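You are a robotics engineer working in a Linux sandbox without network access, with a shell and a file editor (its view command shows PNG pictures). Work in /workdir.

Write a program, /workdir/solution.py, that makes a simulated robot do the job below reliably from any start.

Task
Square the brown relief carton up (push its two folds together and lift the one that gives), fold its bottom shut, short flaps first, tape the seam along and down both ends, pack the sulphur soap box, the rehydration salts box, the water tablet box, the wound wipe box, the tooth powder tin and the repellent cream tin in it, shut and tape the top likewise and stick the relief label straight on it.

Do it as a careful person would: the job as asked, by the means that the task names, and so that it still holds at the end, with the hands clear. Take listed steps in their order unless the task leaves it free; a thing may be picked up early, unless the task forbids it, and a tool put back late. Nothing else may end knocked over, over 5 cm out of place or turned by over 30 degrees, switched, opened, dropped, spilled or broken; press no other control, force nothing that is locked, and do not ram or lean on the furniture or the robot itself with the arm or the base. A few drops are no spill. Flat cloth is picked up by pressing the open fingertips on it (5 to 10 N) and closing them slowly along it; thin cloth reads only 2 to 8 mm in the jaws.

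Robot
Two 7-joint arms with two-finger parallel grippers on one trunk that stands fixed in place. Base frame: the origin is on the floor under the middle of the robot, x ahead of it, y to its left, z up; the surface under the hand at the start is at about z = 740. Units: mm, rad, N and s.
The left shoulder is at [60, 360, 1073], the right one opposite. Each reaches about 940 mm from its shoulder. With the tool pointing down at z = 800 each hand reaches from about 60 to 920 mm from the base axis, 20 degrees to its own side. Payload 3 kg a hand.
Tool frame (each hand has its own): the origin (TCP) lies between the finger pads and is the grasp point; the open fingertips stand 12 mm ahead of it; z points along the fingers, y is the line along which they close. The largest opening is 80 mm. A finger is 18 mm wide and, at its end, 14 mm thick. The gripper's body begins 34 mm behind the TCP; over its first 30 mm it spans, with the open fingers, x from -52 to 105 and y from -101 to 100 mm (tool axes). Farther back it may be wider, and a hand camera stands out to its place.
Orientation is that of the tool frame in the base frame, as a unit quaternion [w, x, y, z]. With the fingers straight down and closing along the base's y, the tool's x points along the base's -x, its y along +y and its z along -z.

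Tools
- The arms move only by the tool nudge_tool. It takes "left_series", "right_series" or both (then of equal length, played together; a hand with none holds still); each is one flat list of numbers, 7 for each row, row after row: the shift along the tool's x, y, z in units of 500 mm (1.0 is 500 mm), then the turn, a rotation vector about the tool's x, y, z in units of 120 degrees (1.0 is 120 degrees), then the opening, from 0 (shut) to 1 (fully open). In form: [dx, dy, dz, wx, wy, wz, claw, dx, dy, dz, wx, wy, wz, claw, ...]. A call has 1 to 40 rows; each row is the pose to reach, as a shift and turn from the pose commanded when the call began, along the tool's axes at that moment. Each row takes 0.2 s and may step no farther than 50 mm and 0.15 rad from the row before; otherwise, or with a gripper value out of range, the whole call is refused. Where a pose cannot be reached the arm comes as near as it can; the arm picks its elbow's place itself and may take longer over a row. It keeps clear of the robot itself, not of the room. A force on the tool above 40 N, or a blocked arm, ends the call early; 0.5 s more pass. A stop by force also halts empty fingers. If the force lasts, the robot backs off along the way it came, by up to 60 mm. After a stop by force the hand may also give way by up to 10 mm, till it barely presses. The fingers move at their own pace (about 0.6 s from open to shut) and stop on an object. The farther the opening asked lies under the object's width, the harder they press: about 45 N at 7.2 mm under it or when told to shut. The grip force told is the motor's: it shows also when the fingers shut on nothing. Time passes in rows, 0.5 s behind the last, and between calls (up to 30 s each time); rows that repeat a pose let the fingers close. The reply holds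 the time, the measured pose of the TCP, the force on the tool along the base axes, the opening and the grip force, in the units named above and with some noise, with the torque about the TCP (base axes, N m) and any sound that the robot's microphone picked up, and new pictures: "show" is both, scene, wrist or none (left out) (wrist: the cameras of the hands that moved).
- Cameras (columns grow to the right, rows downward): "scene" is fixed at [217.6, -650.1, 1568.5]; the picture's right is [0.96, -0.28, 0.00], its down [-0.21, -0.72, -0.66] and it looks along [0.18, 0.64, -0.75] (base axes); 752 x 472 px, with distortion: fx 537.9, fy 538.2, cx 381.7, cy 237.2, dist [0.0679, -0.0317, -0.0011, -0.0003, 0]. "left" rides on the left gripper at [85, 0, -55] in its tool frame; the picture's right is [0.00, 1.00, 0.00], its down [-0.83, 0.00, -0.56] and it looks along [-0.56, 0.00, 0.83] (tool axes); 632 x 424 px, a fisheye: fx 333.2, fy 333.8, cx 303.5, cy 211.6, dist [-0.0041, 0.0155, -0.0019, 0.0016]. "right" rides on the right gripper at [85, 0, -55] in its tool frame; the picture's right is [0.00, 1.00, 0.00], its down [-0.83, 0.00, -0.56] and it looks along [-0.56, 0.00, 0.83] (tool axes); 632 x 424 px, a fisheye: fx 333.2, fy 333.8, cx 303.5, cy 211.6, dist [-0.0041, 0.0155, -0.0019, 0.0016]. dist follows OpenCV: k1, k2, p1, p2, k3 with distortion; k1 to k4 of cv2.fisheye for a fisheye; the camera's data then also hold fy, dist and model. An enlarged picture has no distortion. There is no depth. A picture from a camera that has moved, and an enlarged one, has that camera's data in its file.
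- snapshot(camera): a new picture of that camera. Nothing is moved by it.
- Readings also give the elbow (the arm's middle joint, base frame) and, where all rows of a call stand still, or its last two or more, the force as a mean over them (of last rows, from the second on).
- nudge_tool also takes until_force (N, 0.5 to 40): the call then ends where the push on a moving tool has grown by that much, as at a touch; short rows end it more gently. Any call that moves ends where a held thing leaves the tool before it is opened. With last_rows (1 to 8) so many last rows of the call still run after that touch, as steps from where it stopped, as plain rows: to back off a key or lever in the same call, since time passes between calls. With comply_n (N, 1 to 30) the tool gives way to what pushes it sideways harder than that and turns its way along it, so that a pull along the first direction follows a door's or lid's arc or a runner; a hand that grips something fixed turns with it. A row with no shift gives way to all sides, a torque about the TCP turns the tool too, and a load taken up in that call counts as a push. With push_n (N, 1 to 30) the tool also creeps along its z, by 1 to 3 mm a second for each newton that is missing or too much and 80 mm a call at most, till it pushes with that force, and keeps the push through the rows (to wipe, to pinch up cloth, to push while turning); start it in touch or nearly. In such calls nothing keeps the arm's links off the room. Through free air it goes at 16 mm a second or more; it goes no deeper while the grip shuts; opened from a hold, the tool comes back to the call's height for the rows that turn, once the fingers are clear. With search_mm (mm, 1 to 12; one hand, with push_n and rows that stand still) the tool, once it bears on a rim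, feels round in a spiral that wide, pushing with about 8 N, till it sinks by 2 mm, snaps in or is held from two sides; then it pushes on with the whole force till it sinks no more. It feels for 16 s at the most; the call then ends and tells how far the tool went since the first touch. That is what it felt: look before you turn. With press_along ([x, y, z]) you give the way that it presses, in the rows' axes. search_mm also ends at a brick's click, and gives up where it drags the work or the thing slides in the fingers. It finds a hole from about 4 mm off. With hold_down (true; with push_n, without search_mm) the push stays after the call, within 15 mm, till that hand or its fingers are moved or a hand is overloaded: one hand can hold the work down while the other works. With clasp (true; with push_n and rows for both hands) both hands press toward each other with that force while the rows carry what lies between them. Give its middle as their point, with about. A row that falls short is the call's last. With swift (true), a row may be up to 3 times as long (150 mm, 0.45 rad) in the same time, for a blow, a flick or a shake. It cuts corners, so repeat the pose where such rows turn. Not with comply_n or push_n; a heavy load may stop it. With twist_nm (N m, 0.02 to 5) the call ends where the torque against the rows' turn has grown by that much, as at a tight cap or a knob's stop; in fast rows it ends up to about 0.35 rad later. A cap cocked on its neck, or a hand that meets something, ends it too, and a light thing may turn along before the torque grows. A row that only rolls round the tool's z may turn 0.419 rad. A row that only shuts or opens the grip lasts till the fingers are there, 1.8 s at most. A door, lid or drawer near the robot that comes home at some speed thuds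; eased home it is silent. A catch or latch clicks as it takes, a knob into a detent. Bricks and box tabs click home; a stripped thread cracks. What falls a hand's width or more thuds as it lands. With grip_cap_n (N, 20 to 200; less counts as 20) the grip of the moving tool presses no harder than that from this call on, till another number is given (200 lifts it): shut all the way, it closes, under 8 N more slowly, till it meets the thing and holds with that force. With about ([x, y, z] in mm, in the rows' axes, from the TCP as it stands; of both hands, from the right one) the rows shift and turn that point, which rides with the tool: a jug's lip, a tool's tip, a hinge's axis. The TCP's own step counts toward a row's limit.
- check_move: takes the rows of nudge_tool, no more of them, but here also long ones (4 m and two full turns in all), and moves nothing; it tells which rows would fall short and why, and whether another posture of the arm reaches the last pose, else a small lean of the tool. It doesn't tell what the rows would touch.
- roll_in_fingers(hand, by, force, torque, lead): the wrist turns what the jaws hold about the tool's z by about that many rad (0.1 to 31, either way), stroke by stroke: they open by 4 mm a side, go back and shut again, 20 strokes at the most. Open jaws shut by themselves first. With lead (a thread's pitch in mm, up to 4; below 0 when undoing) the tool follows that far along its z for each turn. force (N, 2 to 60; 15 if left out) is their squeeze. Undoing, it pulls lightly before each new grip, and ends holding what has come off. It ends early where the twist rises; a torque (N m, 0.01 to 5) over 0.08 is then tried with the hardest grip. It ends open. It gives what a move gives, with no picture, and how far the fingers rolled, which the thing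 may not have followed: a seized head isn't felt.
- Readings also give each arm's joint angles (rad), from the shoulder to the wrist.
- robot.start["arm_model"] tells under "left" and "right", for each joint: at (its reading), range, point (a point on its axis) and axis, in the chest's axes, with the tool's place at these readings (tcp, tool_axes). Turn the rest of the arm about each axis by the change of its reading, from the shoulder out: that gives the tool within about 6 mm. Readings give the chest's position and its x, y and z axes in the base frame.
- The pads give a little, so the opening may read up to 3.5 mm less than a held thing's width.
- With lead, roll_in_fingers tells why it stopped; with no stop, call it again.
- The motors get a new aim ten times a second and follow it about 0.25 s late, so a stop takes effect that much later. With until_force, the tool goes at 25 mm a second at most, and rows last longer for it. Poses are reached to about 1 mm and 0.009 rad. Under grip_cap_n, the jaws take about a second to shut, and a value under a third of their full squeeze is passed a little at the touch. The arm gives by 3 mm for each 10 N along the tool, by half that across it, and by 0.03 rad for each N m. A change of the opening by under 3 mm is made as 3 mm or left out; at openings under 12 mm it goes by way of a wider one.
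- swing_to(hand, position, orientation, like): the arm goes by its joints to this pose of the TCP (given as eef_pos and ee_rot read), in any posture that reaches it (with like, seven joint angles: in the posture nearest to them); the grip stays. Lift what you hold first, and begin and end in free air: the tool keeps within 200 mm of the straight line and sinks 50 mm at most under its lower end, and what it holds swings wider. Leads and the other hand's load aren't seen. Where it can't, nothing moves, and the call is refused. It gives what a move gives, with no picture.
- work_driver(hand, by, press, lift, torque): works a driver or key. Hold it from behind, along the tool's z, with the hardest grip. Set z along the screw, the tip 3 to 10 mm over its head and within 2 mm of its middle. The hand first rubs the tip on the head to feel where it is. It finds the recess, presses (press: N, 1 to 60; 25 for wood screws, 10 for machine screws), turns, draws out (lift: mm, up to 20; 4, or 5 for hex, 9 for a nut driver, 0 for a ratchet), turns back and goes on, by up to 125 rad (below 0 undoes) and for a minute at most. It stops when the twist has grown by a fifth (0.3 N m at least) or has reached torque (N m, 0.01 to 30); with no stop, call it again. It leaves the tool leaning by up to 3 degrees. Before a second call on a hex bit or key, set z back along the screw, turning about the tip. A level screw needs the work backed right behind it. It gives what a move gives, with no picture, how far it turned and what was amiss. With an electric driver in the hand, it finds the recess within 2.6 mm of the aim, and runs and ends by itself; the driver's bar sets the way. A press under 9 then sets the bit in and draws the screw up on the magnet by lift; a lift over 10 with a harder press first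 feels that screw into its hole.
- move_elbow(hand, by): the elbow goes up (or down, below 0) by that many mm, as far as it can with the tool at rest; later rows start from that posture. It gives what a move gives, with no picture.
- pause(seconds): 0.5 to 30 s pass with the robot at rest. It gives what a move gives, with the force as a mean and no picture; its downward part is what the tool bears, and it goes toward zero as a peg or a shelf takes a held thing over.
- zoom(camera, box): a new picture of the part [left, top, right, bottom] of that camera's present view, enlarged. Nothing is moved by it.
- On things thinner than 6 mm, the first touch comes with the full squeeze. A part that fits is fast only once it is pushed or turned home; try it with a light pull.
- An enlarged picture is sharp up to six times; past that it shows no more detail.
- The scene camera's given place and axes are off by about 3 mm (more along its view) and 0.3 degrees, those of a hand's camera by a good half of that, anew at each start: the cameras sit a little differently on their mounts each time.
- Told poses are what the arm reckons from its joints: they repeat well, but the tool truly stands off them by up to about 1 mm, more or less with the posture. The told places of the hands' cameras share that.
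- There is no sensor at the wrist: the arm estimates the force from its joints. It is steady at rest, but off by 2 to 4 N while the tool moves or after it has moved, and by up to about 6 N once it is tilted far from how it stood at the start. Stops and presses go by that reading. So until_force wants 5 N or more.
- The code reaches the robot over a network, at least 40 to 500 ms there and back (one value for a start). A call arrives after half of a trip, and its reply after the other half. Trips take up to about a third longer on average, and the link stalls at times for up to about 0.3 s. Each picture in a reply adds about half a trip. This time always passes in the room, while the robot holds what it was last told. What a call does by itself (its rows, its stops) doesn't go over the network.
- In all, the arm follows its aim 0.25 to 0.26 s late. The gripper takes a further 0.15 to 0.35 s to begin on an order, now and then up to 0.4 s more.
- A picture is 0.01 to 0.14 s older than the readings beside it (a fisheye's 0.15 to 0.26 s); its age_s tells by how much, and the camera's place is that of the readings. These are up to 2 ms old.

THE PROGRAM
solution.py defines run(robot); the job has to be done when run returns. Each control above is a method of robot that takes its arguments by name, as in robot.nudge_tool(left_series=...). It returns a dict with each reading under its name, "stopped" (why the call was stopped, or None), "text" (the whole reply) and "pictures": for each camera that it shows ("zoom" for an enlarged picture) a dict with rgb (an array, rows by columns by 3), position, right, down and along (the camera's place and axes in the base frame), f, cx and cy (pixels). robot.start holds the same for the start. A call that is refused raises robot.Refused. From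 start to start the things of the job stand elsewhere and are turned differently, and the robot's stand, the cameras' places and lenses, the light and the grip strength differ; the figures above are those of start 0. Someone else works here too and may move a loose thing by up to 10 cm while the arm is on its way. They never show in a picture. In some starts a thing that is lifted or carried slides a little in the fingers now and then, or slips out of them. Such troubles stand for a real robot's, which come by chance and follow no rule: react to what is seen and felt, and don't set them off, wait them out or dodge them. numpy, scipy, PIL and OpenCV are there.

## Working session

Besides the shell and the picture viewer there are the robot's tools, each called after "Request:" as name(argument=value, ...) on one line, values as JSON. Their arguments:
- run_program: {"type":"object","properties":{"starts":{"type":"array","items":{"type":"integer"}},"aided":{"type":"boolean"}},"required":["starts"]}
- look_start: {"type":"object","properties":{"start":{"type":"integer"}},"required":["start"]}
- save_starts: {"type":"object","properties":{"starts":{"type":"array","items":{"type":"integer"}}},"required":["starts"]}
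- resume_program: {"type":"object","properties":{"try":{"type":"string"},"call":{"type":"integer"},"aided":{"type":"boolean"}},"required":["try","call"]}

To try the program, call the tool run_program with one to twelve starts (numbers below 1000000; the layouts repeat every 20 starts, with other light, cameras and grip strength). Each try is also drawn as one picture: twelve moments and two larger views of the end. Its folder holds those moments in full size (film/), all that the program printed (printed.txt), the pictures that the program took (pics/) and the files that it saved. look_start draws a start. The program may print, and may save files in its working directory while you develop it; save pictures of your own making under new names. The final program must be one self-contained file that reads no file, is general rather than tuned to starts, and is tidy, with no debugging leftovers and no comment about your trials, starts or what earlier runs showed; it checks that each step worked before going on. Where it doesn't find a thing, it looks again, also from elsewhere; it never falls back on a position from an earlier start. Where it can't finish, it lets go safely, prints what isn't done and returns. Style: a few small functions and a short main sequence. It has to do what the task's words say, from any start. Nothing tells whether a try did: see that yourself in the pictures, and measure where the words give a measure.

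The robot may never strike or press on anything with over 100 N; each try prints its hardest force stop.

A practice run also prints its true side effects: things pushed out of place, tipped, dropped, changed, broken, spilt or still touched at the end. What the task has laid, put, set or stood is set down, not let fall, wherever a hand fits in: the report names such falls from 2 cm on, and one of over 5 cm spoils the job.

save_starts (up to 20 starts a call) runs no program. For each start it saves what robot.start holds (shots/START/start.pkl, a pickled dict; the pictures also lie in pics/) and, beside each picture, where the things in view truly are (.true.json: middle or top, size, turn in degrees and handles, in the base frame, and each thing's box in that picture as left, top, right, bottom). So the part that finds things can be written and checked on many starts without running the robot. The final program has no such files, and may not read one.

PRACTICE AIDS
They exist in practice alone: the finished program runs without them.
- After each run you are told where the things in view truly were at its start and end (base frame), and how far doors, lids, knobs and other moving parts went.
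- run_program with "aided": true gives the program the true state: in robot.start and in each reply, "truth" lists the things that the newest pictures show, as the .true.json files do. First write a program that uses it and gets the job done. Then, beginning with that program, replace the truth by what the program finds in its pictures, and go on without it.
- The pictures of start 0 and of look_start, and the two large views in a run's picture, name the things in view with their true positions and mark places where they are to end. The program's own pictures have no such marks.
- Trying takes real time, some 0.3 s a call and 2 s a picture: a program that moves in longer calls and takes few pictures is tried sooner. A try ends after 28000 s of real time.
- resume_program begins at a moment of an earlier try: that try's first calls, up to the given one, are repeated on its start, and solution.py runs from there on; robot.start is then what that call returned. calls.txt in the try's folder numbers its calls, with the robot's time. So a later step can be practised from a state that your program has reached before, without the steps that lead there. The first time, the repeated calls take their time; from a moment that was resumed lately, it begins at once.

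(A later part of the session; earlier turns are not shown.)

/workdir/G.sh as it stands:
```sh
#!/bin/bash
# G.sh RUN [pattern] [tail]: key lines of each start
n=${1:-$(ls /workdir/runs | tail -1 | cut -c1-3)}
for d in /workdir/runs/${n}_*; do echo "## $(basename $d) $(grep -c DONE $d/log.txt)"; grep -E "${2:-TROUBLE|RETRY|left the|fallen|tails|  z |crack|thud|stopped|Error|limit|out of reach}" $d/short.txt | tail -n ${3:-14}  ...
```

```bash
cd /workdir && cat p/c_things.py p/d_carton.py
```

```text
# ---------------------------------------------------------------- the things and their shapes

LONG, WIDE = 111.0, 97.0        # half the carton's outer length and width
FLAP = 95.0
RIM, UPTURNED = 94.0, 186.5     # height of the upper creases, upright and bottom up
FLOOR = 8.0
SPLAYED = -62, 0, -62, 0        # the flaps' angles during the packing
SEAM = 33                       # the seam's heading at which the right arm can tape it

GOODS = {"sulphur soap box": ("yellow", (78, 48, 28)), "rehydration salts box": ("orange", (72, 48, 32)),
         "water tablet box": ("blue", (70, 42, 24)), "wound wipe box": ("green", (66, 50, 30)),
         "tooth powder tin": ("red", (46, 46, 34)), "repellent cream tin": ("purple", (50, 50, 28))}

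# the tape gun's side plate and the middle of its handle, from the middle of the roll
PLATE = [(-79, 14, -28), (-79, -40, -28), (107, -72, -28), (116, -58, -28), (21, 18, -28)]
HANDLE = vec(-123.5, -27.5, 0)


def flat_shape(place):
    """The flat carton; its place is the middle of the long wall that lies underneath."""
    return [block(place, (-141, 141), (-301, 111), (0, 12))]


def tube_shape(place, corner):
    """The opened carton on that wall, with the angle that the next wall makes with the bench."""
    return [place.points([(x, y - s * cos(corner), 1 + s * sin(corner))
                          for x in (-141, 141) for y in (-LONG, LONG) for s in (0, 2 * WIDE - 1)])]


def box_shape(crease):
    """The standing carton with its shear and the angles of the left, near, right and far flap."""
    def shape(place, shear, *flaps):
        solids = [block(Place(0, 0, 0), (-LONG, LONG), (-WIDE, WIDE), (0, crease))]
        for side, phi in zip((0, 90, 180, 270), np.clip(flaps, -120, 90)):
            a, b = (WIDE, LONG) if side % 180 else (LONG, WIDE)
            solids.append(Place(0, 0, side).points([(x, b - s * sin(phi), crease + s * cos(phi) + 2)
                                                    for x in (3 - a, a - 3) for s in (0, FLAP - 2)]))
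        return [place.points(c - TABLE * Z + np.outer(c[:, 1], X) * sin(shear)) for c in solids]
    return shape


def gun_shape(place):
    """The red parts of the tape gun: handle and hub."""
    return [block(place, (-153, -26), (-32, -7), (17, 42)), disc(place.moved(34, 8), 37, (56,))]


def gun_parts(gun, view):
    """Masks of the red and the brown that a gun shows in a view; its frame is at the middle of the roll."""
    side = gun.local(view.eye)[2]
    hub = view.cover([disc(gun, 37, (np.copysign(25, side),))]) * (abs(side) > 25)
    red = hub | view.cover([block(gun, (-187, -60), (-38.5, -16.5), (-17, 17))])
    clear = 1 - view.cover([gun.points(PLATE)]) * (side < -28)
    tape = gun.points([(x, y, z) for x, y in ((40, 33), (115, -52)) for z in (-24, 24)])
    return red * clear, view.cover([disc(gun, 52, (-25, 25)), tape]) * (1 - red) * clear


def label_shape(z):
    return lambda place: [block(place, (-55, 55), (-45.5, 45.5), (z,))]


def good_shape(size, base=0):
    """A box, an upright tin or a tin on its side, at a height above the bench."""
    def shape(place, z=base):
        z = max(z, 0)
        if l == w:
            return [disc(place, l / 2, (z, z + h))]
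        if l == h:
            return [place.points([(l / 2 * cos(t), y, z + h / 2 * (1 + sin(t)))
                                  for t in range(0, 360, 20) for y in (-w / 2, w / 2)])]
        return [block(place, (-l / 2, l / 2), (-w / 2, w / 2), (z, z + h))]

    l, w, h = size
    return shape


def near(place, radius):
    return lambda points: np.linalg.norm((points - place.o)[..., :2], axis=-1) < radius


def alike(a, b, distance, turn):
    return near(a, distance)(b.o) and abs(wrap(a.yaw - b.yaw)) < turn


def find_flat(pics, allowed):
    middle = seek(pics, 5, lambda view: spread(view.has("card"), 280), allowed)
    guesses = [(*Place(*middle, yaw)(0, 95, 0)[:2], yaw) for yaw in range(-60, 61, 15)]
    found = fit(pics, "card", flat_shape, guesses, (20, 20, 8))
    return found.match > 0.85 and found.place


def find_gun(pics, allowed):
    hub = seek(pics, 56, lambda view: spread(view.has("red"), 70), allowed)
    guesses = [(*Place(*hub, yaw)(-34, -8, 0)[:2], yaw) for yaw in range(-180, 180, 10)]
    found = fit(pics, "red", gun_shape, guesses, (8, 8, 5))
    return found.match > 0.75 and found.place


def misfit(views, scores, v):
    gun = Place(*v)
    sunk = max(0, TABLE - 5 - gun.points(PLATE)[:, 2].min())
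    return 100 * sunk - sum(cv2.sumElems(score * mask)[0] for view, both in zip(views, scores)
                            for score, mask in zip(both, gun_parts(gun, view)))


def same_handle(gun):
    """Other poses of the gun that have the handle in the same place."""
    for way, roll in product((1, -1), range(0, 360, 90)):
        yaw, pitch = gun.yaw + 90 * (1 - way), way * gun.pitch
        x, y, z = gun(*HANDLE) - Place(0, 0, yaw, 0, pitch, roll)(*HANDLE)
        yield x, y, yaw, z, pitch, roll


def find_fallen(pics, allowed):
    """The frame of a gun that lies any way up, and perhaps on something else."""
    def heat(view):
        return spread(view.has("roll") | view.has("red"), 100) * np.sqrt(spread(view.has("red"), 280))

    def best_of(starts):
        return min((descend(loss, [start], (15, 15, 8, 15, 10, 20)) for start in starts), key=loss)

    middles = [vec(*seek(pics, z + 20, heat, allowed), z) for z in (30, 55, 130, 220)]
    views = [View(pic, middles[2] + TABLE * Z, 330, 300) for pic in pics]
    sharp = [(2 * view.score("red"), view.score("roll") + np.float32(view.has("card")) / 4) for view in views]
    soft = [[cv2.GaussianBlur(np.maximum(score, 0), (0, 0), 3) - 0.3 for score in both] for both in sharp]
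    loss = partial(misfit, views, sharp)
    best = best_of(min(((x + off * sin(yaw), y - off * cos(yaw), yaw, z, pitch, roll) for x, y, z in middles
                        for yaw in range(0, 360, 12) for off in (-20, 0, 20)), key=partial(misfit, views, soft))
                   for roll, pitch in ((0, 0), (90, -7), (135, 0), (180, 0), (225, 0), (270, -22), (270, 35)))
    best = best_of([best, *same_handle(Place(*best))])
    DBG.append((views,best,-loss(best)/len(views)/views[0].scale**2))
    return -loss(best) > 300 * len(views) and Place(*best)


def find_label(pics, allowed):
    middle = seek(pics, 75, lambda v: spread(v.has("white"), 90) * spread(v.seen & (v.val < 55), 150), allowed)
    found = fit(pics, "white", label_shape(75), [(*middle, yaw) for yaw in range(-40, 41, 10)], (8, 8, 5))
    return found.match > 0.6 and found.place


def seek_good(pics, z, colour, allowed):
    return seek(pics, z, lambda view: spread(view.has(colour) + 0.2 * view.has("white"), 48), allowed)


def find_good(pics, allowed, colour, size, z=0):
    """The place and size of one of the goods that lies a known way up."""
    middle = seek_good(pics, z + size[2], colour, allowed)
    found = fit(pics, colour, good_shape(size, z), [(*middle, yaw) for yaw in range(0, 180, 15)], (6, 6, 10), True)
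    return found.match > 0.6 and (Place(*found.place.o[:2], found.place.yaw, z), size)


def find_stray(pics, allowed, colour, size):
    """The same for one that may lie any way up, and on something else."""
    l, w, h = size
    middles = {z: seek_good(pics, z + h, colour, allowed) for z in (0, 30, 75)}
    guesses = [(*middle, yaw, z) for z, middle in middles.items() for yaw in range(0, 180, 15)]
    found, size = max(((fit(pics, colour, good_shape(size), guesses, (6, 6, 10, 8), True), size)
                       for size in {(l, w, h), (l, h, w), (w, h, l)}), key=lambda option: option[0].area)
    return found.match > 0.5 and (Place(*found.place.o[:2], found.place.yaw, found.rest[0] * (found.rest[0] > 7)), size)


def survey(arms, hand, place):
    """Pictures of a place, from one side after another."""
    for turn, tilts, distance in ((0, (5, 30), 400), (-50, (18, 30), 450), (45, (18, 30), 500)):
        tilt = np.interp(reach(hand, place.o), (350, 700), tilts)
        arms.travel(hand, camera_pose(place.o, azimuth(hand, place.o) + turn, tilt, distance))
        yield arms.look(hand)[0]


def search(arms, hand, place, find, *what):
    for pic in survey(arms, hand, place):
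        found = find([pic], near(place, 220), *what)
        if found:
            return found
    raise Trouble("a thing was nowhere to be seen")


def view_pose(box, hand):
    return camera_pose(box(0, 0, 110), -55 if hand == "left" else 90, 38, 520)


def look_round(arms, poses):
    """Pictures from a high pose of each hand; an elbow that has wandered is brought back on top."""
    arms.go(slack=80, **{h: [arms.raised(h, 350), poses[h]] for h in SIDE})
    for h in SIDE:
        if abs(arms.now[h + "_joint angles"][2]) > 0.6:
            arms.swing(h, arms.aim[h])
    return arms.look(*SIDE)


def carton_views(arms, box):
    return look_round(arms, {h: view_pose(box, h) for h in SIDE})


def find_tube(arms, bench):
    """Measures the opened carton while it lies on its wall."""
    flat = bench.flat
    guesses = [(*flat(dx, dy, 0)[:2], flat.yaw, 85) for dx in (-50, 0, 50) for dy in range(-160, 41, 20)]
    tube, (corner,), match, _ = fit(carton_views(arms, flat.moved(0, -70)), "card", tube_shape, guesses, (15, 15, 5, 8))
    check(match > 0.85 and 68 < corner < 112, "the carton did not stay square")
    bench.tube = tube.moved(0, -135 / np.tan(np.radians(corner)))


def find_box(arms, bench, flaps, box=None, pics=None):
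    """Measures the place of the standing carton and the angles of its flaps, beginning with those expected."""
    box = box or bench.box
    guesses = [(*box(dx, dy, 0)[:2], box.yaw + turn, 0, *flaps)
               for dx in (-50, 0, 50) for dy in (-50, 0, 50) for turn in (-15, 0, 15)]
    found = fit(pics or carton_views(arms, box), "card", box_shape(bench.crease), guesses, (15, 15, 6, 4, 15, 15, 15, 15))
    check(found.match > 0.7, "the carton does not stand as it should")
    bench.box, bench.flaps = found.place, found.rest[1:]


# ---------------------------------------------------------------- the bench

def hand_points(pose):
    """Points on the underside of a hand."""
    p, R, opening = pose
    fingers = [(x, s * (opening / 2 + t), z) for x in (-9, 9) for s in (-1, 1)
               for z, t in ((12, 0), (12, 14), (-10, 18), (-34, 26))]
    body = [(x, y, -34) for x in (-31, 31) for y in np.linspace(-101, 101, 9)]
    camera = [(x, y, z) for x, z in ((65, -34), (105, -34), (-52, -44)) for y in (-25, 25)]
    return p + np.array(fingers + body + camera) @ R.T


def room(points, blocks):
    """Least distance of the points from blocks (place, size) that stand on the bench."""
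    return min(((abs(place.local(points)) - vec(*size) * [.5, .5, 1]).max(1)).min() for place, size in blocks)


class Bench:
    """Where everything was last seen, and the places chosen to work at."""

    def __init__(self, arms):
        self.gun_home = self.tube = self.box = self.crease = self.flaps = None
        self.packed = []
        pics = calibrate(arms, {"left": vec(430, 160, TABLE), "right": vec(430, -490, TABLE)})
        self.find_edges(pics)
        pics += arms.look_from(left=camera_pose(vec(self.front + 300, self.left - 150, TABLE), 0, 24, 560),
                               right=camera_pose(vec(self.front + 300, self.left - 720, TABLE), 0, 24, 560))
        self.find_things(arms, pics[::2], pics[1::2])
        self.choose_places(pics[1::2])

    def find_edges(self, pics):
        views = plan(pics)
        blue = cv2.erode(np.uint8(sum(view.has("bench") for view in views) > 0), np.ones((5, 5))) > 0
        low, high = np.percentile(views[0].points[blue], (0.2, 99.8), axis=0)
        self.front, self.right, self.left = low[0] - 6, low[1] - 6, high[1] + 6

    def holds(self, points):
        x, y = points[..., 0], points[..., 1]
        return (x > self.front + 10) & (x < self.front + 480) & (y > self.right) & (y < self.left)

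    def find_things(self, arms, left, right):
        def beside(low, high):
            return lambda p: self.holds(p) & (self.flat.local(p)[..., 1] > low) & (self.flat.local(p)[..., 1] < high)

        middle = Place(self.front + 200, (self.left + self.right) / 2, 0)
        self.flat = find_flat(left + right, self.holds) or search(arms, "right", middle, find_flat)
        self.gun = find_gun(right, beside(-900, -300)) or search(arms, "right", self.flat.moved(0, -420), find_gun)
        self.label = find_label(left, beside(115, 450)) or search(arms, "left", self.flat.moved(90, 200), find_label)
        self.feeder = [(self.label.moved(28), (120, 118, 76)), (self.label, (110, 91, 76))]
        self.goods = {name: find_good(left, lambda p: beside(115, 900)(p) & ~near(self.label, 70)(p), *look)
                      or search(arms, "left", self.label.moved(-60, 150), find_good, *look)
                      for name, look in GOODS.items()}

    def blocks(self, but=None):
        return self.feeder + [good for name, good in self.goods.items() if name != but]

    def taken(self):
        """The room that the carton takes, flat, while it is opened and standing."""
        return [(place.moved(0, -95), (290, 480, 30)) for place in (self.flat, self.opening)] + [
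            (self.spot, OPEN_CARTON), (Place(*self.spot.o[:2], 0), (300, 300, 30))]

    def choose_places(self, pics):
        self.opening = Place(max(self.front + 115, 390), self.label.o[1] - 170, 0)
        while room(np.vstack([hand_points(self.opening.tips((0, 133, 1), down(-90), 45)),
                              block(self.opening, (-141, 141), (110,), (0,))]), self.blocks()) < 15:
            self.opening = self.opening.moved(0, -5)
        self.park = Place(self.front + 200, max(self.opening.o[1] - 510, self.right + 75), 0)
        leaflet = np.vstack([v.points[cv2.erode(np.uint8(v.seen & (v.sat < 0.2) & (v.val > 70)), np.ones((4, 4))) > 0]
                             for v in plan(pics)] + [vec(999, self.label.o[1] - 170, 0)])
        self.back = leaflet[(leaflet[:, 0] > self.front + 330) & (abs(leaflet[:, 1] - self.label.o[1] + 170) < 60), 0].min()
        self.spot = max((Place(self.front + dx, self.label.o[1] - dy, SEAM)
                         for dx in range(110, 290, 10) for dy in range(150, 340, 10)), key=self.worth)

    def worth(self, box):
        """How well a place suits the work on the standing carton."""
        feeder = np.vstack([block(p, (-l / 2, l / 2), (-w / 2, w / 2), (0,)) for p, (l, w, _) in self.feeder])
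        margins = (770 - reach("left", box.o),
                   reach("right", box.o) - 380, reach("right", box(-355, 0, 0)) - 125,
                   room(feeder, [(box, (250, 390, 99)), (box.moved(190), (140, 110, 99))]),
                   self.back - 195 - box.o[0], box.o[0] - self.front - 120)
        goods = room(np.array([place.o for place, _ in self.goods.values()]), [(box, (226, 366, 99))])
        return 3 * min(*margins, 0) + min(*margins, 30) + min(goods, 70) / 2
# ---------------------------------------------------------------- setting the carton up

def drag_flat(arms, bench, to):
    """Slides the flat carton under two fingertips to where both hands have room."""
    for _ in range(4):
        flat = bench.flat = search(arms, "right", bench.flat.moved(0, -95), find_flat)
        if alike(flat, to, 14, 4):
            return flat
        a, b = flat(0, -95, 0), to(0, -95, 0)
        way = [Place(*(a + t * (b - a))[:2], flat.yaw * (1 - t * t)).tips((0, 0, 8), down(0), 80)
               for t in np.linspace(0, 1, 8)]
        arms.go(right=[lifted(way[0], 100), lifted(way[0], 12)])
        arms.press("right", [STILL] * 12, -Z, 8)
        arms.press("right", [lifted(pose, arms.aim["right"][0][2] - pose[0][2]) for pose in way], -Z, 8, step=10)
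        bench.flat = to
    raise Trouble("the flat carton would not slide")


def at_folds(flat, left, right, z):
    return {"left": (flat(0, left, z), flat.R @ down(-90), 45), "right": (flat(0, right, z), flat.R @ down(90), 45)}


def lifting(flat, angle):
    """The left hand stops one fold while the right one pushes the other up on its arc."""
    right = at_folds(flat, 0, -105.5 - 0.38 * angle - 190 * cos(angle), max(16, 7 + 190 * sin(angle)))["right"]
    return dict(at_folds(flat, 119, 0, 14.5), right=right)


def squeezing(flat, angle):
    """Both hands at the folds while the carton stands on the crease between them."""
    rise = np.degrees(np.arctan2(190 * sin(angle), 220 + 190 * cos(angle))) - 11
    lean, y = 0.3 * max(0, angle - 75), -110 - 0.35 * (angle - 30)
    left = vec(0, y + 220 * cos(rise) + 9 * cos(lean), 14 + 220 * sin(rise) - 9 * sin(lean))
    right = vec(0, y - 190 * cos(angle - rise) - 9 * cos(lean / 2), 7 + 190 * sin(angle - rise) - 9 * sin(lean / 2))
    return {"left": (flat(*left), flat.R @ rot(X, -lean) @ down(-90), 45),
            "right": (flat(*right), flat.R @ rot(X, lean / 2) @ down(90), 45)}


def square_up(arms, bench):
    """Pushes the two folds together and on past square, so that the carton stays open."""
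    flat = drag_flat(arms, bench, bench.opening)
    arms.both([at_folds(flat, 133, -323, z) for z in (220, 40)])
    arms.both([at_folds(flat, 133, -323, 16)], step=10)
    arms.both([lifting(flat, 2)], step=3)
    arms.both([lifting(flat, angle) for angle in range(4, 31, 2)] + [squeezing(flat, angle) for angle in range(35, 124, 4)])
    arms.wait(30)
    arms.both([squeezing(flat, angle) for angle in range(118, 85, -4)])
    arms.go(left=arms.shifted("left", vec(0, 60, 60)), right=arms.shifted("right", vec(0, -40, 60)))
    find_tube(arms, bench)


def clasp(box, half, z, roll=0, steep=False):
    """The right fingertips lie flat on one wall and turn it; a left fingertip is its pivot."""
    pitch, side, drop = (35, 25, 5) if steep else (12, 30, 0)
    R = rot(Z, -side) @ rot(X, pitch - 90) @ down(90)
    return {"left": box.tips(vec(0, half, z - drop) - R @ vec(9, -54, 0), R, 80),
            "right": box.tips((0, -half, z), rot(Y, roll) @ rot(X, 90) @ down(-90), 60)}


def tumble(arms, box, to, half, heights, angle):
    """Lifts the carton between both hands and turns its near side up by the angle."""
    above = clasp(box, half + 70, 350, -angle)
    arms.swing("left", above["left"], [.5, .3, .3, 2.2, 2.3, .6, .4])
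    arms.swing("right", above["right"], [.5, .4, -.7, 1.9, .9, 2, .4 - np.radians(angle)])
    arms.both([above, clasp(box, half + 30, heights[0], -angle)])
    arms.both([clasp(box, half - 6, heights[0], -angle)], step=5)
    check((arms.force("left") - arms.force("right")) @ box.R[:, 1] > 12, "the carton is not between the hands")
    low = heights[1] < 120
    arms.both([clasp(b, half - 6, 195, roll) for b, roll in ((box, -angle), (to, -angle * 0.75), (to, -angle / 2), (to, 0))]
              + [clasp(to, half - 6, max(120, heights[1] + 10), 0, steep) for steep in (False, low)], step=15)
    arms.both([clasp(to, half - 6, heights[1] - 2, 0, low)], step=5)
    arms.both([clasp(to, half + 20, heights[1], 0, low)], step=8)
    arms.both([clasp(to, half + 70, 350, 0, low)])
    arms.swing("right", view_pose(to, "right"), [.3, -.5, -.4, 2.2, 0, 1.5, -1.6])
    arms.swing("left", view_pose(to, "left"), [.8, -.5, .1, 2.2, 0, 1.2, 0])


def stand_bottom_up(arms, bench):
    x, y, _ = bench.spot.o
    tumble(arms, bench.tube, Place(x + 39, y, 0), LONG, (135, 141), 90)
    bench.crease = UPTURNED
    find_box(arms, bench, (0, 0, 0, 0), Place(x, y, 90))


def tuck_short_flaps(arms, bench):
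    """Folds the bottom's short flaps far in, so that they spring back no more than to level."""
    def pushing(phi, lean, reach=42, out=0):
        poses = {}
        for h, s in HANDS:
            R = rot(X, -s * lean) @ down(0)
            at = vec(24, s * (LONG + 2 + out - reach * sin(phi)), UPTURNED + reach * cos(phi)) - s * 14 * R[:, 1]
            poses[h] = bench.box.moved(turn=-90).tips(at, R, 0)
        return poses

    way = [pushing(phi, np.interp(phi, (0, 66, 110, 125, 155), (75, 35, 35, 32, 14))) for phi in range(0, 156, 5)]
    arms.both([pushing(0, 40, 150, 60), pushing(0, 75, 42, 40)] + way[::3] + way[-1:])
    arms.wait(30)
    arms.both(way[:11:-3] + [pushing(30, 45, 60), pushing(0, 30, 150, 60)])
    find_box(arms, bench, (0, 90, 0, 90))
    check(min(bench.flaps[1::2]) > 60, "the short flaps did not stay folded")


def steer(arms, bench):
    """Pinches the left flap and slides the upturned carton to where it can be taped."""
    def pinching(t, up, opening):
        place = Place(*(box.o + t * (to.o - box.o))[:2], box.yaw + t * (to.yaw - box.yaw))
        return place(0, WIDE - 1, UPTURNED + 75 + up), place.R @ down(0), opening

    box, to = bench.box, bench.spot
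    arms.go(left=arms.shifted("left", vec(0, 100, 0)), right=pinching(0, 110, 60))
    arms.go(right=pinching(0, 0, 60), step=20)
    check(arms.grip("right") > 0.8, "the flap was not between the fingers")
    arms.go(right=[pinching(t, 1, 0) for t in np.linspace(0, 1, 12)])
    arms.open("right", 60)
    arms.go(right=pinching(1, 80, 60))
    find_box(arms, bench, (0, 90, 0, 90), to)
    check(alike(bench.box, to, 20, 8), "the carton did not follow the hand")


def on_flap(box, side, crease, phi, reach=58, lean=25, out=0, skew=0):
    """The fingertips on the outside of a flap that is folded in by phi; side 0 is the left wall."""
    R = rot(X, -lean)
    at = vec(0, (LONG if side % 180 else WIDE) + out - reach * sin(phi) + 3 * cos(phi),
             crease + reach * cos(phi) + 5 * sin(phi)) + np.clip(90 - phi - lean, -9, 9) * R[:, 1]
    return box.moved(turn=side).tips(at, rot(Y, skew) @ R @ down(-90), 0 if skew else 50)


def on_long_flaps(box, crease, *how):
    return {"left": on_flap(box, 0, crease, *how), "right": on_flap(box, 180, crease, *how)}


def crease_long_flaps(arms, bench):
    """Keeps the long flaps down till their creases have set and lets them go."""
    arms.wait(30)
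    arms.both([on_long_flaps(bench.box, bench.crease, *how) for how in ((70,), (45,), (30, 80), (0, 170, 10, 40))])
    find_box(arms, bench, (55, 90, 55, 90))
    check(min(bench.flaps[::2]) > 35, "the long flaps did not stay folded")


def fold_long_flaps(arms, bench):
    arms.both([on_long_flaps(bench.box, UPTURNED, *how) for how in ((0, 170, 10, 40), (0, 62, 25, 30))])
    arms.both([on_long_flaps(bench.box, UPTURNED, phi) for phi in (*range(0, 91, 10), 93)])
    crease_long_flaps(arms, bench)


def turn_upright(arms, bench):
    tumble(arms, bench.box, bench.box, WIDE, (117, 72), 180)
    bench.crease = RIM
    find_box(arms, bench, (0, 0, 0, 0))


def splay_long_flaps(arms, bench):
    """Bends the top's long flaps out of the hand's way."""
    def splaying(phi, up=0):
        return {h: bench.box.tips((0, s * (85 + 70 * sin(phi)), RIM + 2 + 70 * cos(phi) + up),
                                  rot(X, -s * 8) @ down(-s * 90), 50) for h, s in HANDS}

    arms.both([splaying(-7, 150), splaying(-7, 50)])
    arms.both([splaying(phi) for phi in (-7, *range(0, 101, 10))], step=15)
    arms.wait(25)
    arms.both([splaying(70), splaying(40), splaying(40, 100)])
    find_box(arms, bench, SPLAYED)
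    check(max(bench.flaps[::2]) < -45, "the long flaps did not stay open")


def fold_top(arms, bench):
    """Folds the short flaps, and holds them down while the long ones follow."""
    def on_short_flaps(phi, out=0, up=0):
        return {h: lifted(on_flap(box, -s * 90, RIM, phi, 60 - phi / 9, lean, out, -12), up)
                for (h, s), lean in zip(HANDS, (8, 0))}

    def fold(hand, side):
        outside = on_flap(box, side, RIM, -65, 85, out=20)
        arms.go(**{hand: [lifted(outside, 100), outside] + [
            on_flap(box, side, RIM, phi, np.interp(phi, (-65, 0), (85, 60)), np.interp(phi, (0, 40), (25, 38)))
            for phi in (-65, *range(-60, 20, 10), *range(20, 90, 4))]})

    box = bench.box
    arms.both([on_short_flaps(0, 15, 90), on_short_flaps(0, 15)] + [on_short_flaps(phi) for phi in (*range(0, 91, 10), 96)])
    arms.wait(15)
    arms.both([on_short_flaps(70), on_short_flaps(45), on_short_flaps(45, 20, 70)])
    R = rot(X, 10) @ down(90)
    arms.go(left=box.tips((0, 230, 260), down(-90)))
    arms.go(right=[box.tips((0, -45, 230), R, 80), box.tips((0, -45, 150), R)])
    arms.go(right=box.tips((0, -45, 85), R), step=8)
    arms.press("right", [STILL] * 10, -Z, 10, hold_down=True)
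    fold("left", 0)
    arms.press("left", [STILL] * 15, -Z, 15, hold_down=True)
    arms.go(right=[box.tips((0, -55, 130), R), box.tips((0, -70, 220), R)])
    fold("right", 180)
    arms.go(right=on_flap(box, 180, RIM, 92, 60, 38))
    crease_long_flaps(arms, bench)
```

```bash
cd /workdir && cat p/e_tape.py p/f_pack.py p/g_label.py
```

```text
# ---------------------------------------------------------------- taping

ROLLER = vec(139, -52, 30)                  # in the gun's frame: nose, roll side, up
GUN_GRIP = vec(-45, -19.5, 30), rot(Y, -18) @ down(0)
SET_DOWN = (28, 0, 0), (72, 3, 42), (54, 20, -92), (50, 3, -40)     # height, pitch and roll, by quarter turns


def gun_grip(gun, up=0, opening=None):
    return gun(*GUN_GRIP[0]) + up * Z, gun.R @ GUN_GRIP[1], opening


def take_gun(arms, bench):
    """Grips the gun by its handle; the place where it first lay is its home."""
    for _ in range(4):
        gun = bench.gun = search(arms, "right", bench.gun, find_gun)
        arms.travel("right", gun_grip(gun, 70, 60))
        seen = find_gun(arms.look("right"), near(gun, 150))
        if not seen or not alike(seen, gun, 9, 4):
            continue
        arms.go(right=gun_grip(gun, 45))
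        if not arms.go(right=gun_grip(gun), step=5, until_force=12) and 19 < arms.grip("right") < 27:
            bench.gun_home = bench.gun_home or gun
            return
        arms.open("right", 60)
    raise Trouble("the tape gun could not be picked up")


def handle_grip(gun, fallen):
    """Pose of the hand that has gripped the gun's handle from above as it had fallen."""
    R = rot(X, -90 * round(fallen.roll / 90)) @ rot(Y, np.clip(-fallen.pitch, -20, 20)) @ down(0)
    return gun(*vec(-108, -27.5, 0) - 3 * R[:, 2]), gun.R @ R, None


def drag_gun(arms, gun, to, blocks):
    """Slides a gun that leaves the hand no room toward a place, with the fingertips on its roll."""
    top = disc(gun, 52, (-25, 28))[:, 2].max() - TABLE
    pose = max((Place(*gun.o[:2], yaw).tips((0, 0, top + 8), down(0), 30) for yaw in range(0, 360, 15)),
               key=lambda pose: ease("right", pose, blocks))
    arms.travel("right", lifted(pose, 30))
    arms.go(right=pose, step=8)
    arms.press("right", [STILL] * 8, -Z, 8)
    arms.press("right", arms.shifted("right", 130 * vec(*unit(to.o[:2] - gun.o[:2]), 0)), -Z, 10, step=8)


def turn_gun(arms, gun, pose, to):
    """Picks the gun up and sets it down leaning, so that it settles a quarter turn nearer to lying flat."""
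    arms.travel("right", lifted(pose, 70))
    arms.go(right=pose, step=5, until_force=10)
    if arms.grip("right") > 18:
        quarters = round(gun.roll / 90) % 4
        arms.go(right=arms.shifted("right", 50 * Z), step=10)
        arms.travel("right", handle_grip(Place(*to.o[:2], to.yaw, 140, 0, 90 * quarters), gun))
        pose = handle_grip(Place(*to.o[:2], to.yaw, *SET_DOWN[quarters]), gun)
        arms.go(right=lifted(pose, 40), step=15)
        arms.go(right=pose, step=3, until_force=7)
    arms.open("right", 60)
    arms.go(right=arms.shifted("right", -60 * arms.aim["right"][1][:, 2]), step=10)


def recover_gun(arms, bench):
    """After a slip, finds the gun and brings it to lie flat where it can be gripped."""
    take_over(arms, "right")
    clear = Place(570, bench.right + 220, -45)
    leaflet = [(Place(bench.back + dx, bench.label.o[1] - 340, 0), (200, 520, h)) for dx, h in ((40, 80), (70, 270))]
    blocks = leaflet + ([(bench.box, (2 * LONG, 2 * WIDE, bench.crease))] if bench.box else [])
    places = [Place(*arms.aim["right"][0][:2], 0), clear, bench.spot]
    for _ in range(12):
        gun = find_fallen(list(survey(arms, "right", places[0])), lambda p: bench.holds(p) & near(places[0], 380)(p))
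        if not gun or not near(places[0], 120)(gun.o):
            places = [Place(*gun.o[:2], 0), *places] if gun else places[1:] + places[:1]
            continue
        at, R, _ = pose = handle_grip(gun, gun)
        turn = twist("right", pose)
        pose = at, rot(Z, np.clip(turn, -150, 150) - turn) @ R, 75
        if room(hand_points(pose), blocks) < 5 or not 300 < reach("right", at) < 780:
            drag_gun(arms, gun, clear, blocks)
        elif gun.R[2, 2] < 0.95 or gun.z > 48 or abs(turn) > 100:
            turn_gun(arms, gun, pose, clear)
            places.insert(0, clear)
        else:
            bench.gun = Place(*gun(-34, -8, 0)[:2], wrap(gun.yaw))
            return
    raise Trouble("the tape gun fell and could not be laid flat again")


def lay_gun(arms, bench, to, height):
    arms.go(right=[gun_grip(to, height), gun_grip(to, 20)], step=30)
    arms.go(right=gun_grip(to, 1), step=5)
    arms.open("right", 60)
    bench.gun = to


def use_gun(arms, bench, to, work=None):
    """Takes the gun up, works with it and lays it down at a place, unless it slips out on the way."""
    take_gun(arms, bench)
    try:
        arms.go(right=gun_grip(bench.gun, 30), step=10)
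        if work:
            work()
        lay_gun(arms, bench, to, 120 if work else 30)
    except Slipped:
        arms.open("right", 60)
        recover_gun(arms, bench)
    except Trouble:
        arms.go(left=arms.raised("left", 350), right=arms.shifted("right", 90 * Z), step=15, slack=80)
        arms.go(right=arms.shifted("right", -200 * Y), slack=80)
        lay_gun(arms, bench, to, 200)
        raise
    arms.go(right=arms.raised("right", 180))


def move_gun(arms, bench, to):
    for _ in range(5):
        bench.gun = search(arms, "right", bench.gun, find_gun)
        if alike(bench.gun, to, 25, 12):
            return
        use_gun(arms, bench, to)
    raise Trouble("the tape gun could not be put in its place")


def roller_at(box, out, x, z, tilt, wind=0, y=0):
    """Hand pose that puts the roller over the seam; the handle leans by tilt toward -x.

    The handle gives in the fingers: the wrist is wound on to press the roller against an end wall,
    and the gun then stands farther out."""
    nose, side = vec(sin(tilt), 0, -cos(tilt)), vec(cos(tilt), 0, sin(tilt))
    R = box.R @ np.column_stack([nose, side, np.cross(nose, side)])
    return box(x, y, z) + R @ (GUN_GRIP[0] - ROLLER - out * X), R @ GUN_GRIP[1] @ rot(Z, wind), None


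def hold(arms, box, at, R, opening):
    """The left fingertips come down on the carton's top and stay pressing."""
    arms.go(left=box.tips(at + Z * 5, R, opening), step=15)
    arms.press("left", [STILL] * 8, -Z, 14, hold_down=True)


def flatten(arms, box, top):
    """The right hand pushes both long flaps down; the left one takes over, leaning clear of the tape's way."""
    R, S = rot(Y, 20) @ down(180), rot(Z, -52) @ rot(Y, -30) @ down(0)
    arms.go(right=[box.tips((80, -60, top + 170), R, 80), box.tips((80, 0, top + 90), R)],
            left=[box.tips((-64, 190, top + 200), S, 70), box.tips((-64, 160, top + 60), S)])
    arms.go(right=box.tips((80, 0, top + 3), R), step=12)
    arms.go(left=[box.tips((-64, 90, top + 30), S), box.tips((-64, 0, top + 25), S)])
    hold(arms, box, vec(-64, 0, top + 2), S, 70)
    arms.go(right=[box.tips((90, 0, top + 50), R), box.tips((90, -120, top + 150), R)])


def stroke(arms, box, top):
    """Rolls the tape up the far end, along the seam and down the near end, and cuts it."""
    def move(*way, step=6):
        arms.go(right=[roller_at(box, out, x, top + z, *rest) for x, z, *rest in way], step=step)

    def roll(*xs):
        arms.press("right", [roller_at(box, out, x, top + 11, 3) for x in xs], -Z, 8, step=8)
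        REP(arms,box)
        check(arms.width("right") < arms.held["right"] + 2, "the roller caught on the carton")
        return (arms.aim["right"][0] - roller_at(box, 0, xs[-1], top + 11, 3)[0])[2]

    out, wind = 0, 260 / arms.now["right_grip_force"]
    arms.go(right=arms.raised("right", 260))
    arms.swing("right", roller_at(box, 0, 20, top + 70, 0, y=-200), [-.8, .7, .6, 1.3, .6, 2.1, 1])
    move((138, 50, 0, 0, -60), (138, 30, 0), (138, -48, 0), step=30)
    move((126, -48, 0), *[(126, z, 0, wind) for z in (-48, -48, -10, -10)])
    REP(arms,box)
    out = 0.35 * wind
    move((124, -10, 0), (124, 2, 0), (119, 12, 0), (110, 17, 0), (99, 16, 2), (95, 13, 3))
    REP(arms,box)
    out = roll(*[95] * 6, 50)
    arms.go(left=[arms.shifted("left", 30 * Z), arms.shifted("left", box.R @ vec(35, 170, 100))])
    out = roll(-60)
    R = rot(X, -20) @ down(-90)
    arms.go(left=[box.tips((85, 150, top + 70), R, 30), box.tips((80, 30, top + 40), R)])
    hold(arms, box, vec(80, 30, top + 3), R, 30)
    out = roll(-104)
    short('  z',round(out,1),round(wind,1),arms.now["right_grip_force"])
    move(*[(-104, 15, tilt) for tilt in range(2, 63, 5)], step=20)
    move((-113, 15, 62), (-125, 13, 62), (-133, 3, 62), (-133, -11, 62), (-124, -11, 62))
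    REP(arms,box)
    move(*[(-124, z, 62, -wind) for z in (-11, -11, -46, -46)])
    REP(arms,box)
    for tilt in (58, 52, 47, 43, 40, 37, 34, 31, 27):
        askew = 2.6 * (arms.width("right") - arms.held["right"])
        move(*[(-117, -40, tilt, -askew)] * 2, step=12)
        REP(arms,box)
        if arms.heard("snap"):
            break
    move((-145, -40, 42), (-155, 30, 20), step=15)
    arms.go(left=[box.tips((80, 40, top + 50), R), box.tips((60, 200, top + 120), R)])
    move((-150, 30, 10, 0, -190), (-170, 50 - top, 0, 0, -260), step=40)


def tape_seen(pics, box, top):
    """The share of the far end, the seam and the near end on which the tape's redder colour shows."""
    def taped(pic, points):
        hue, saturation, _ = sample(pic, box.points([points + y * Y for y in (-48, -45, -42, -9, -6, -3, 6, 9, 12, 45, 48, 51)]))
        red = (saturation * (1 - wrap(hue) / 60)).reshape(4, 3, -1).mean(1)
        return np.minimum(red[1], red[2]) > (red[0] + red[3]) / 2 + 0.04

    tail = [vec(0, 0, top - z) for z in range(10, 40, 3)]
    seam = np.array([(x, 0, top) for x in range(-100, 101, 5)])
    return (taped(pics[0], tail + LONG * X).mean(), (taped(pics[0], seam) | taped(pics[1], seam)).mean(),
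            taped(pics[1], tail - LONG * X).mean())


def tape_shut(arms, bench):
    """Tapes the seam on top and lays the gun down, after the second seam where it lay at first."""
    top, gun_to = bench.crease + 3, bench.park if bench.crease == UPTURNED else bench.gun_home
    flatten(arms, bench.box, top)
    pics = [arms.look_from(right=pose)[0]
            for pose in (camera_pose(bench.box(0, 0, top), 130, 0, 340), view_pose(bench.box, "right"))]
    find_box(arms, bench, (90, 90, 90, 90), pics=pics)
    box = bench.box
    use_gun(arms, bench, gun_to, lambda: stroke(arms, box.moved(0, 5), top))
    pics = look_round(arms, {h: camera_pose(box(s * 90, 0, top - 33), box.yaw - 50 - s * 88, 42, 400) for h, s in HANDS})
    find_box(arms, bench, (80, 90, 80, 90), pics=pics)
    check(min(tape_seen(pics, bench.box, top)) > 0.8, "the tape does not lie as it should")


def park_gun(arms, bench):
    move_gun(arms, bench, bench.park)


def return_gun(arms, bench):
    move_gun(arms, bench, bench.gun_home)
# ---------------------------------------------------------------- packing

DEPTH = 14.0                    # how far the fingertips reach down a thing's sides
OPEN_CARTON = (226, 360, 190)   # the room that it takes with its flaps
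COLUMN = Place(*SHOULDER["left"], 0), (200, 200, 400)


def rest(arms, hand):
    arms.travel(hand, (vec(450, 540 * SIDE[hand], 1100), down(0), 80))


def hand_for(place):
    return "left" if reach("left", place.o) > 330 else "right"


def grasps(size, plain):
    """Ways to hold a thing, in its own frame. A plain one is upright, central and across its width."""
    is_round = size[0] == size[1]
    for turn in range(0, 360, 15 if is_round else 180 if plain else 90):
        along, across = size[:2] if turn % 180 == 0 else size[1::-1]
        shifts = (0,) if plain or is_round else (0, -along / 4, along / 4)
        leans = [(0, 0)] if plain else product((0, -25, 25), (0, -14, 14))
        for shift, (pitch, roll) in product(shifts, leans):
            if across < 73:
                yield (vec(shift * cos(turn), shift * sin(turn), size[2] - DEPTH + abs(roll) / 7),
                       rot(Z, turn) @ rot(Y, pitch) @ rot(X, roll) @ down(0), min(80, across + 20))


def ease(hand, pose, blocks):
    """The room round a hand, less a little for a twisted wrist and for leaning."""
    points, turn = hand_points(pose), abs(twist(hand, pose))
    free = min(room(points, blocks), 4 * (points[:, 2].min() - TABLE), 16)
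    cramped = turn > 150 or not 325 < reach(hand, pose[0] - 250 * pose[1][:, 2]) < 790
    return free - 99 * cramped - turn / 60 - 8 * abs(pose[1][2, 1]) - abs(pose[1][2, 0])


def best_grasp(place, size, blocks, plain):
    options = [(ease(hand_for(place), place.tips(*grasp), blocks), grasp) for grasp in grasps(size, plain)]
    return max(options, key=lambda option: option[0])


def choose_grasp(place, size, blocks):
    """A plain grasp where there is room for one, else the roomiest; and whether it is plain."""
    (free, plain), (most, other) = (best_grasp(place, size, blocks, plain) for plain in (True, False))
    return (plain, True) if free > min(4, most - 2) else (other, False)


def take_over(arms, hand):
    """Sends the other hand out of the way."""
    for other, _ in HANDS:
        if other != hand and abs(arms.aim[other][0][1]) < 520:
            rest(arms, other)
    return hand


def relocate(arms, bench, name, *places):
    """Looks all round for one of the goods that is not where it was."""
    for place in (*places, bench.goods[name][0], bench.spot, bench.label.moved(-60, 200)):
        pics = list(survey(arms, take_over(arms, hand_for(place)), place))
        found = find_stray(pics, lambda p: bench.holds(p) & near(place, 330)(p) & (p[..., 1] > bench.spot.o[1] - 230),
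                           *GOODS[name])
        if found:
            bench.goods[name] = found
            return
    raise Trouble(f"the {name} is nowhere to be seen")


def grab(arms, bench, name, obstacles):
    """Looks for one of the goods and grips it; gives the hand, the grasp and whether that is plain."""
    blocks = bench.blocks(name) + obstacles
    for _ in range(6):
        was, size = bench.goods[name]
        hand = take_over(arms, hand_for(was))
        grasp, plain = choose_grasp(was, size, blocks)
        arms.travel(hand, lifted(was.tips(*grasp), 90))
        found = find_good(arms.look(hand), near(was, 60), GOODS[name][0], size, was.z)
        if not found or not near(was, 20)(found[0].o):
            relocate(arms, bench, name)
            continue
        turn = 0 if size[0] == size[1] else wrap(found[0].yaw - was.yaw, 180)
        place = Place(*found[0].o[:2], was.yaw + turn, was.z)
        bench.goods[name], pose = (place, size), place.tips(*grasp)
        if room(hand_points(pose), blocks) < min(3, room(hand_points(was.tips(*grasp)), blocks) - 1):
            continue
        arms.go(**{hand: [lifted(pose, 90), lifted(pose, DEPTH + 12)]})
        if not arms.go(**{hand: pose}, step=5, until_force=10) and arms.grip(hand, 20) > size[1] - 6:
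            return hand, grasp, plain
        arms.open(hand, pose[2])
    raise Trouble(f"the {name} could not be picked up")


def put_down(arms, hand, pose, above):
    """Carries the held thing over a pose, lowers it till it touches and lets go."""
    arms.travel(hand, lifted((*pose[:2], 0), above))
    arms.go(**{hand: lifted((*pose[:2], 0), -4)}, step=3, until_force=6)
    arms.open(hand, pose[2])
    arms.go(**{hand: arms.raised(hand, 240)}, slack=80)


def free_place(bench, name, hand, grasp, blocks):
    """A place nearby where a thing can be set down as it is held and then gripped plainly."""
    def worth(to):
        free = min(ease(hand, to.tips(*grasp), blocks), room(good_shape(size)(to)[0], blocks),
                   best_grasp(to, size, blocks, True)[0])
        return min(free, 12) - np.linalg.norm(to.o - place.o) / 100

    place, size = bench.goods[name]
    spots = [Place(bench.front + dx, y, yaw) for dx in range(55, 380, 30)
             for y in np.arange(bench.left - 55, bench.label.o[1] - 60, -30) for yaw in range(0, 360, 45)]
    return max((to for to in spots if 340 < reach(hand, to.o) < 740 and room(to.o[None], blocks) > 40), key=worth)


def set_aside(arms, bench, name, hand, grasp, obstacles):
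    """Puts the held thing down where the hand has room."""
    to = free_place(bench, name, hand, grasp, bench.blocks(name) + obstacles)
    put_down(arms, hand, to.tips(*grasp), 25)
    bench.goods[name] = to, bench.goods[name][1]


def recover(arms, bench, name, hand):
    """After a slip, finds where the thing has come to rest."""
    below = Place(*arms.aim[hand][0][:2], 0)
    arms.open(hand, 80)
    relocate(arms, bench, name, below)


def in_the_way(bench, name):
    place, size = bench.goods[name]
    return (near(bench.spot, 200)(place.o) or room(place.o[None], bench.taken()) < 0
            or best_grasp(place, size, [(bench.spot, OPEN_CARTON)], True)[0] < 6)


def make_room(arms, bench):
    """Moves the goods that lie too near to where the carton is going to stand."""
    for name in [*GOODS] * 3:
        if in_the_way(bench, name):
            hand, grasp, _ = grab(arms, bench, name, [COLUMN])
            try:
                set_aside(arms, bench, name, hand, grasp, [COLUMN, *bench.taken()])
            except Slipped:
                recover(arms, bench, name, hand)


def rests_on(corner, size, packed):
    """The height above the bench at which a thing and the fingers come to rest in the carton."""
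    points = block(corner, np.linspace(-0.5, 0.5, 5) * size[0], np.linspace(-0.5, 0.5, 5) * (size[1] + 30), (0,))
    return max([FLOOR] + [place.z + h for place, (l, w, h) in packed if room(points, [(place, (l, w, 999))]) < 0])


def stow(arms, bench, name, hand):
    """Sets the held thing down where it will lie lowest, in one of the three corners that the arm has room for."""
    box, size = bench.box, bench.goods[name][1]
    _, width, height = size
    z, row, column = min((rests_on(box.moved(45 * row, 45 * column), size, bench.packed), row, column)
                         for row, column in ((-1, SIDE[hand]), (1, -1), (1, 1)))
    lean = np.interp(z + height, (32, 36, 38, 40, 64), (16, 15, 10, 8, 3))
    at = vec(row * 45, column * (45 - (height - DEPTH) * sin(lean)), FLOOR + height - DEPTH + width / 2 * sin(lean))
    R = rot(X, column * lean) @ down(0 if row > 0 else -180)
    put_down(arms, hand, box.tips(at, R, width + 10), z - FLOOR + 30)
    corner = box.moved(45 * row, 45 * column)
    bench.goods[name] = Place(*corner.o[:2], box.yaw, z), size
    if not find_good(arms.look(hand), near(corner, 50), GOODS[name][0], size, z):
        relocate(arms, bench, name)


def next_good(bench, obstacles):
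    """The boxes come before the tins, and among them the one with the most room."""
    return max([name for name in bench.goods if "box" in name] or bench.goods,
               key=lambda name: best_grasp(*bench.goods[name], bench.blocks(name) + obstacles, True)[0])


def pack(arms, bench):
    for _ in range(24):
        if not bench.goods:
            return find_box(arms, bench, SPLAYED)
        obstacles = [COLUMN, (bench.box, OPEN_CARTON)]
        name = next_good(bench, obstacles)
        hand, grasp, plain = grab(arms, bench, name, obstacles)
        try:
            if plain:
                stow(arms, bench, name, hand)
            else:
                set_aside(arms, bench, name, hand, grasp, obstacles)
        except Slipped:
            recover(arms, bench, name, hand)
            find_box(arms, bench, SPLAYED)
        if room(bench.goods[name][0].o[None], [(bench.box, (2 * LONG, 2 * WIDE, RIM))]) < 0:
            bench.packed.append(bench.goods.pop(name))
    raise Trouble("the goods could not all be packed")
# ---------------------------------------------------------------- labelling

TOP = RIM + 2.5


def pinch(label, x, z, pitch, opening=None):
    """Left hand pose at the label's near end, one finger above it and one below."""
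    return label.tips((x, 0, z), rot(Y, pitch - 90) @ down(-90), opening)


def turn_shut_carton(arms, bench):
    """A fingertip on each long wall turns the carton to the heading at which the left arm can label it."""
    def pushers(turn, gap, z):
        b = box.moved(turn=turn)
        return {h: b.tips((s * 75, s * (WIDE + 9 + gap), z), rot(X, -s * 10) @ down(-s * 90), 0) for h, s in HANDS}

    box = bench.box
    by = SEAM - 55 - box.yaw
    arms.both([pushers(0, 25, 220), pushers(0, 12, 68)])
    arms.both([pushers(turn, 0, 68) for turn in np.linspace(0, by, 15)], step=10)
    arms.both([pushers(by, 12, 68), pushers(by, 25, 220)])
    find_box(arms, bench, (90, 90, 90, 90), box.moved(turn=by))
    check(alike(bench.box, box.moved(turn=by), 50, 12), "the carton did not turn")


def take_label(arms, label):
    label = search(arms, "left", label, find_label)
    arms.swing("left", pinch(label, -90, 220, 40), [.3, .3, .6, 2.4, -2, .8, .8])
    arms.go(left=[pinch(label, -80, 150, 40, 44), pinch(label, -60, 84, 40)])
    arms.go(left=pinch(label, -38, 84, 40), step=8)
    arms.go(left=pinch(label, -38, 90, 40, 20), step=8)
    arms.open("left", 12)
    arms.grip("left")
    arms.go(left=[pinch(label, -35, 105, 40), pinch(label, -25, 135, 40), pinch(label, -25, 190, 40)], step=6)
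    arms.look("left")


def lay_label(arms, label):
    """Lays the label's far end down, holds it there and lets the rest follow."""
    R = rot(Y, 28) @ down(180)
    arms.go(left=pinch(label, -6, TOP + 130, 42), right=label.tips((60, -300, 280), down(180), 50))
    arms.go(left=pinch(label, -6, TOP + 85, 42))
    arms.go(left=[pinch(label, x, TOP + z, 42) for x, z in ((-6, 72), (-20, 52), (-31, 28))], step=4)
    arms.go(right=[label.tips((70, -60, TOP + 130), R), label.tips((40, 0, TOP + 30), R)])
    arms.go(right=label.tips((38, 0, TOP + 8), R), step=8)
    arms.press("right", [STILL] * 8, -Z, 8, hold_down=True)
    arms.open("left", 20)
    arms.go(left=pinch(label, -60, TOP + 42, 42), step=3)
    arms.go(left=[pinch(label, -110, TOP + 110, 42), pinch(label.moved(0, 200), -60, TOP + 200, 42)])
    for x in (40, 15, -15, -42):
        arms.go(right=[arms.shifted("right", 15 * Z), label.tips((x, 0, TOP + 15), down(180), 44),
                       label.tips((x, 0, TOP + 3), down(180))], step=15)
        arms.press("right", [STILL] * 8, -Z, 10)


def stick_label(arms, bench):
    goal = bench.box.moved(0, 46)
    take_label(arms, bench.label)
    lay_label(arms, goal)
    label, _, match, _ = fit(carton_views(arms, bench.box), "white", label_shape(TOP), [(*goal.o[:2], goal.yaw)], (10, 10, 6))
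    check(match > 0.6 and alike(label, goal, 25, 6), "the label is not straight on the carton")
```

```bash
cd /workdir && ./G.sh 112
```

```text
## 112_start10 1
  z 3.2 10.9 23.9
  tails,centre [60, 63, 1.1, 0.3]
199[518] l[328,-26,901] F[1,0,-1] q[0.9,0.1,0.0,2.5,-0.0,0.6,-0.6] in row 4 (left hand): the held thing left the tool; the commanded pose is now the measured one
  z -0.1 10.6 24.2
  tails,centre [90, 74, 1.9, -0.4]
## 112_start11 1
  z -0.5 6.1 43.3
  tails,centre [64, 62, 1.1, 1.9]
  z -1.5 6.1 43.7
  tails,centre [54, 34, 1.1, 1.9]
## 112_start12 1
  z 3.6 12.3 20.9
  tails,centre [64, 62, 0.3, -0.4]
  z 2.2 12.4 21.2
  tails,centre [58, 40, 0.3, 0.3]
## 112_start3 1
  z 4.0 11.0 24.2
  tails,centre [62, 65, 1.1, 1.1]
  z 2.2 10.8 24.2
  tails,centre [36, 53, 1.1, 0.3]
## 112_start5 1
164[415] r[528,-604,1001] F[0,-1,0] w0.0 q[-1.0,-0.1,0.5,2.4,0.4,0.5,-0.8] in row 5 (right hand): the held thing left the tool; the commanded pose is now the measured one
   164 TEXT ['heard: thud']
  fallen@180 [482, -652, 77, 30, -3, 174] 3831 | [466,-687,767] y76 t176
  fallen@205 [579, -593, 342, 54, 48, 270] 9334 | [562,-585,827] y-16 t90
  fallen@230 [555, -598, 307, 28, 2, 0] 11654 | [526,-575,769] y-51 t0
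  tails,centre [76, 24, -37.9, 36.4]
RETRY 233 the tape does not lie as it should ['tape_shut:1128']
  z 0.1 6.6 38.5
  tails,centre [62, 64, -0.4, 1.1]
  z -3.6 6.7 39.3
  tails,centre [24, 90, 0.3, 0.3]
## 112_start6 1
  z -0.7 7.1 37.2
129[366] r[472,-745,868] F[-2,1,0] w0.0 q[-1.2,0.3,0.4,2.3,0.3,0.3,-1.1] in row 16 (right hand): the held thing left the tool; the commanded pose is now the measured one
  fallen@145 [541, -794, 27, 27, 2, 358] 11166 | [512,-817,769] y29 t0
  tails,centre [64, 60, 1.1, -1.1]
313[741] l[637,124,908] F[-1,-1,2] q[-0.1,0.4,0.4,2.1,0.4,0.4,-1.2] in row 5 (left hand): the held thing left the tool; the commanded pose is now the measured one
   359 TEXT ['left hand out of reach, approached as far as the arm can: row 3 (row 3: the arm is stretched; short by 13.0 mm and 0.0 rad)']
RETRY 359 a pose was out of reach ['pack:1311', 'find_box:632', 'carton_views:615', 'look_round:607']
   360 TEXT ['left hand out of reach, approached as far as the arm can: row 1 (row 1: the arm is stretched; short by 7.0 mm and 0.0 rad)']
  z -2.2 7.1 37.1
  tails,centre [49, 88, 1.9, -0.4]
## 112_start7 1
  z 1.2 6.8 38.0
  tails,centre [64, 62, -1.1, 1.9]
  z -0.1 6.8 38.7
  tails,centre [90, 70, 1.1, 1.9]
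## 112_start8 1
  z -1.2 8.7 29.7
  tails,centre [66, 64, 2.6, -1.1]
   159 TEXT ['left hand out of reach, approached as far as the arm can: row 7 (row 7: the arm would meet the other arm; short by 13.0 mm and 0.0 rad)']
RETRY 159 a pose was out of reach ['splay_long_flaps:876']
   160 TEXT ['left hand out of reach, approached as far as the arm can: row 1 (row 1: the arm would meet the other arm; short by 14.0 mm and 0.0 rad)']
  z -1.1 8.6 30.8
337[903] r[437,-628,950] F[0,0,-4] w22.0 q[-1.0,0.2,0.3,2.1,0.1,1.3,-0.2] in row 9 (right hand): the force on the tool passed its limit at 54 N (the readings are from after the stop); the commande
RETRY 342 stopped in row 9 (right hand): the force on the tool passed its limit at 54 N (the readings are from after the stop); the commanded pose is now the measured one ['tape_shut:1125', 'use_gun:1012', 'lay_gun:999', 'touched:
  z -2.7 8.7 30.1
  tails,centre [36, 40, 1.9, -1.1]
```

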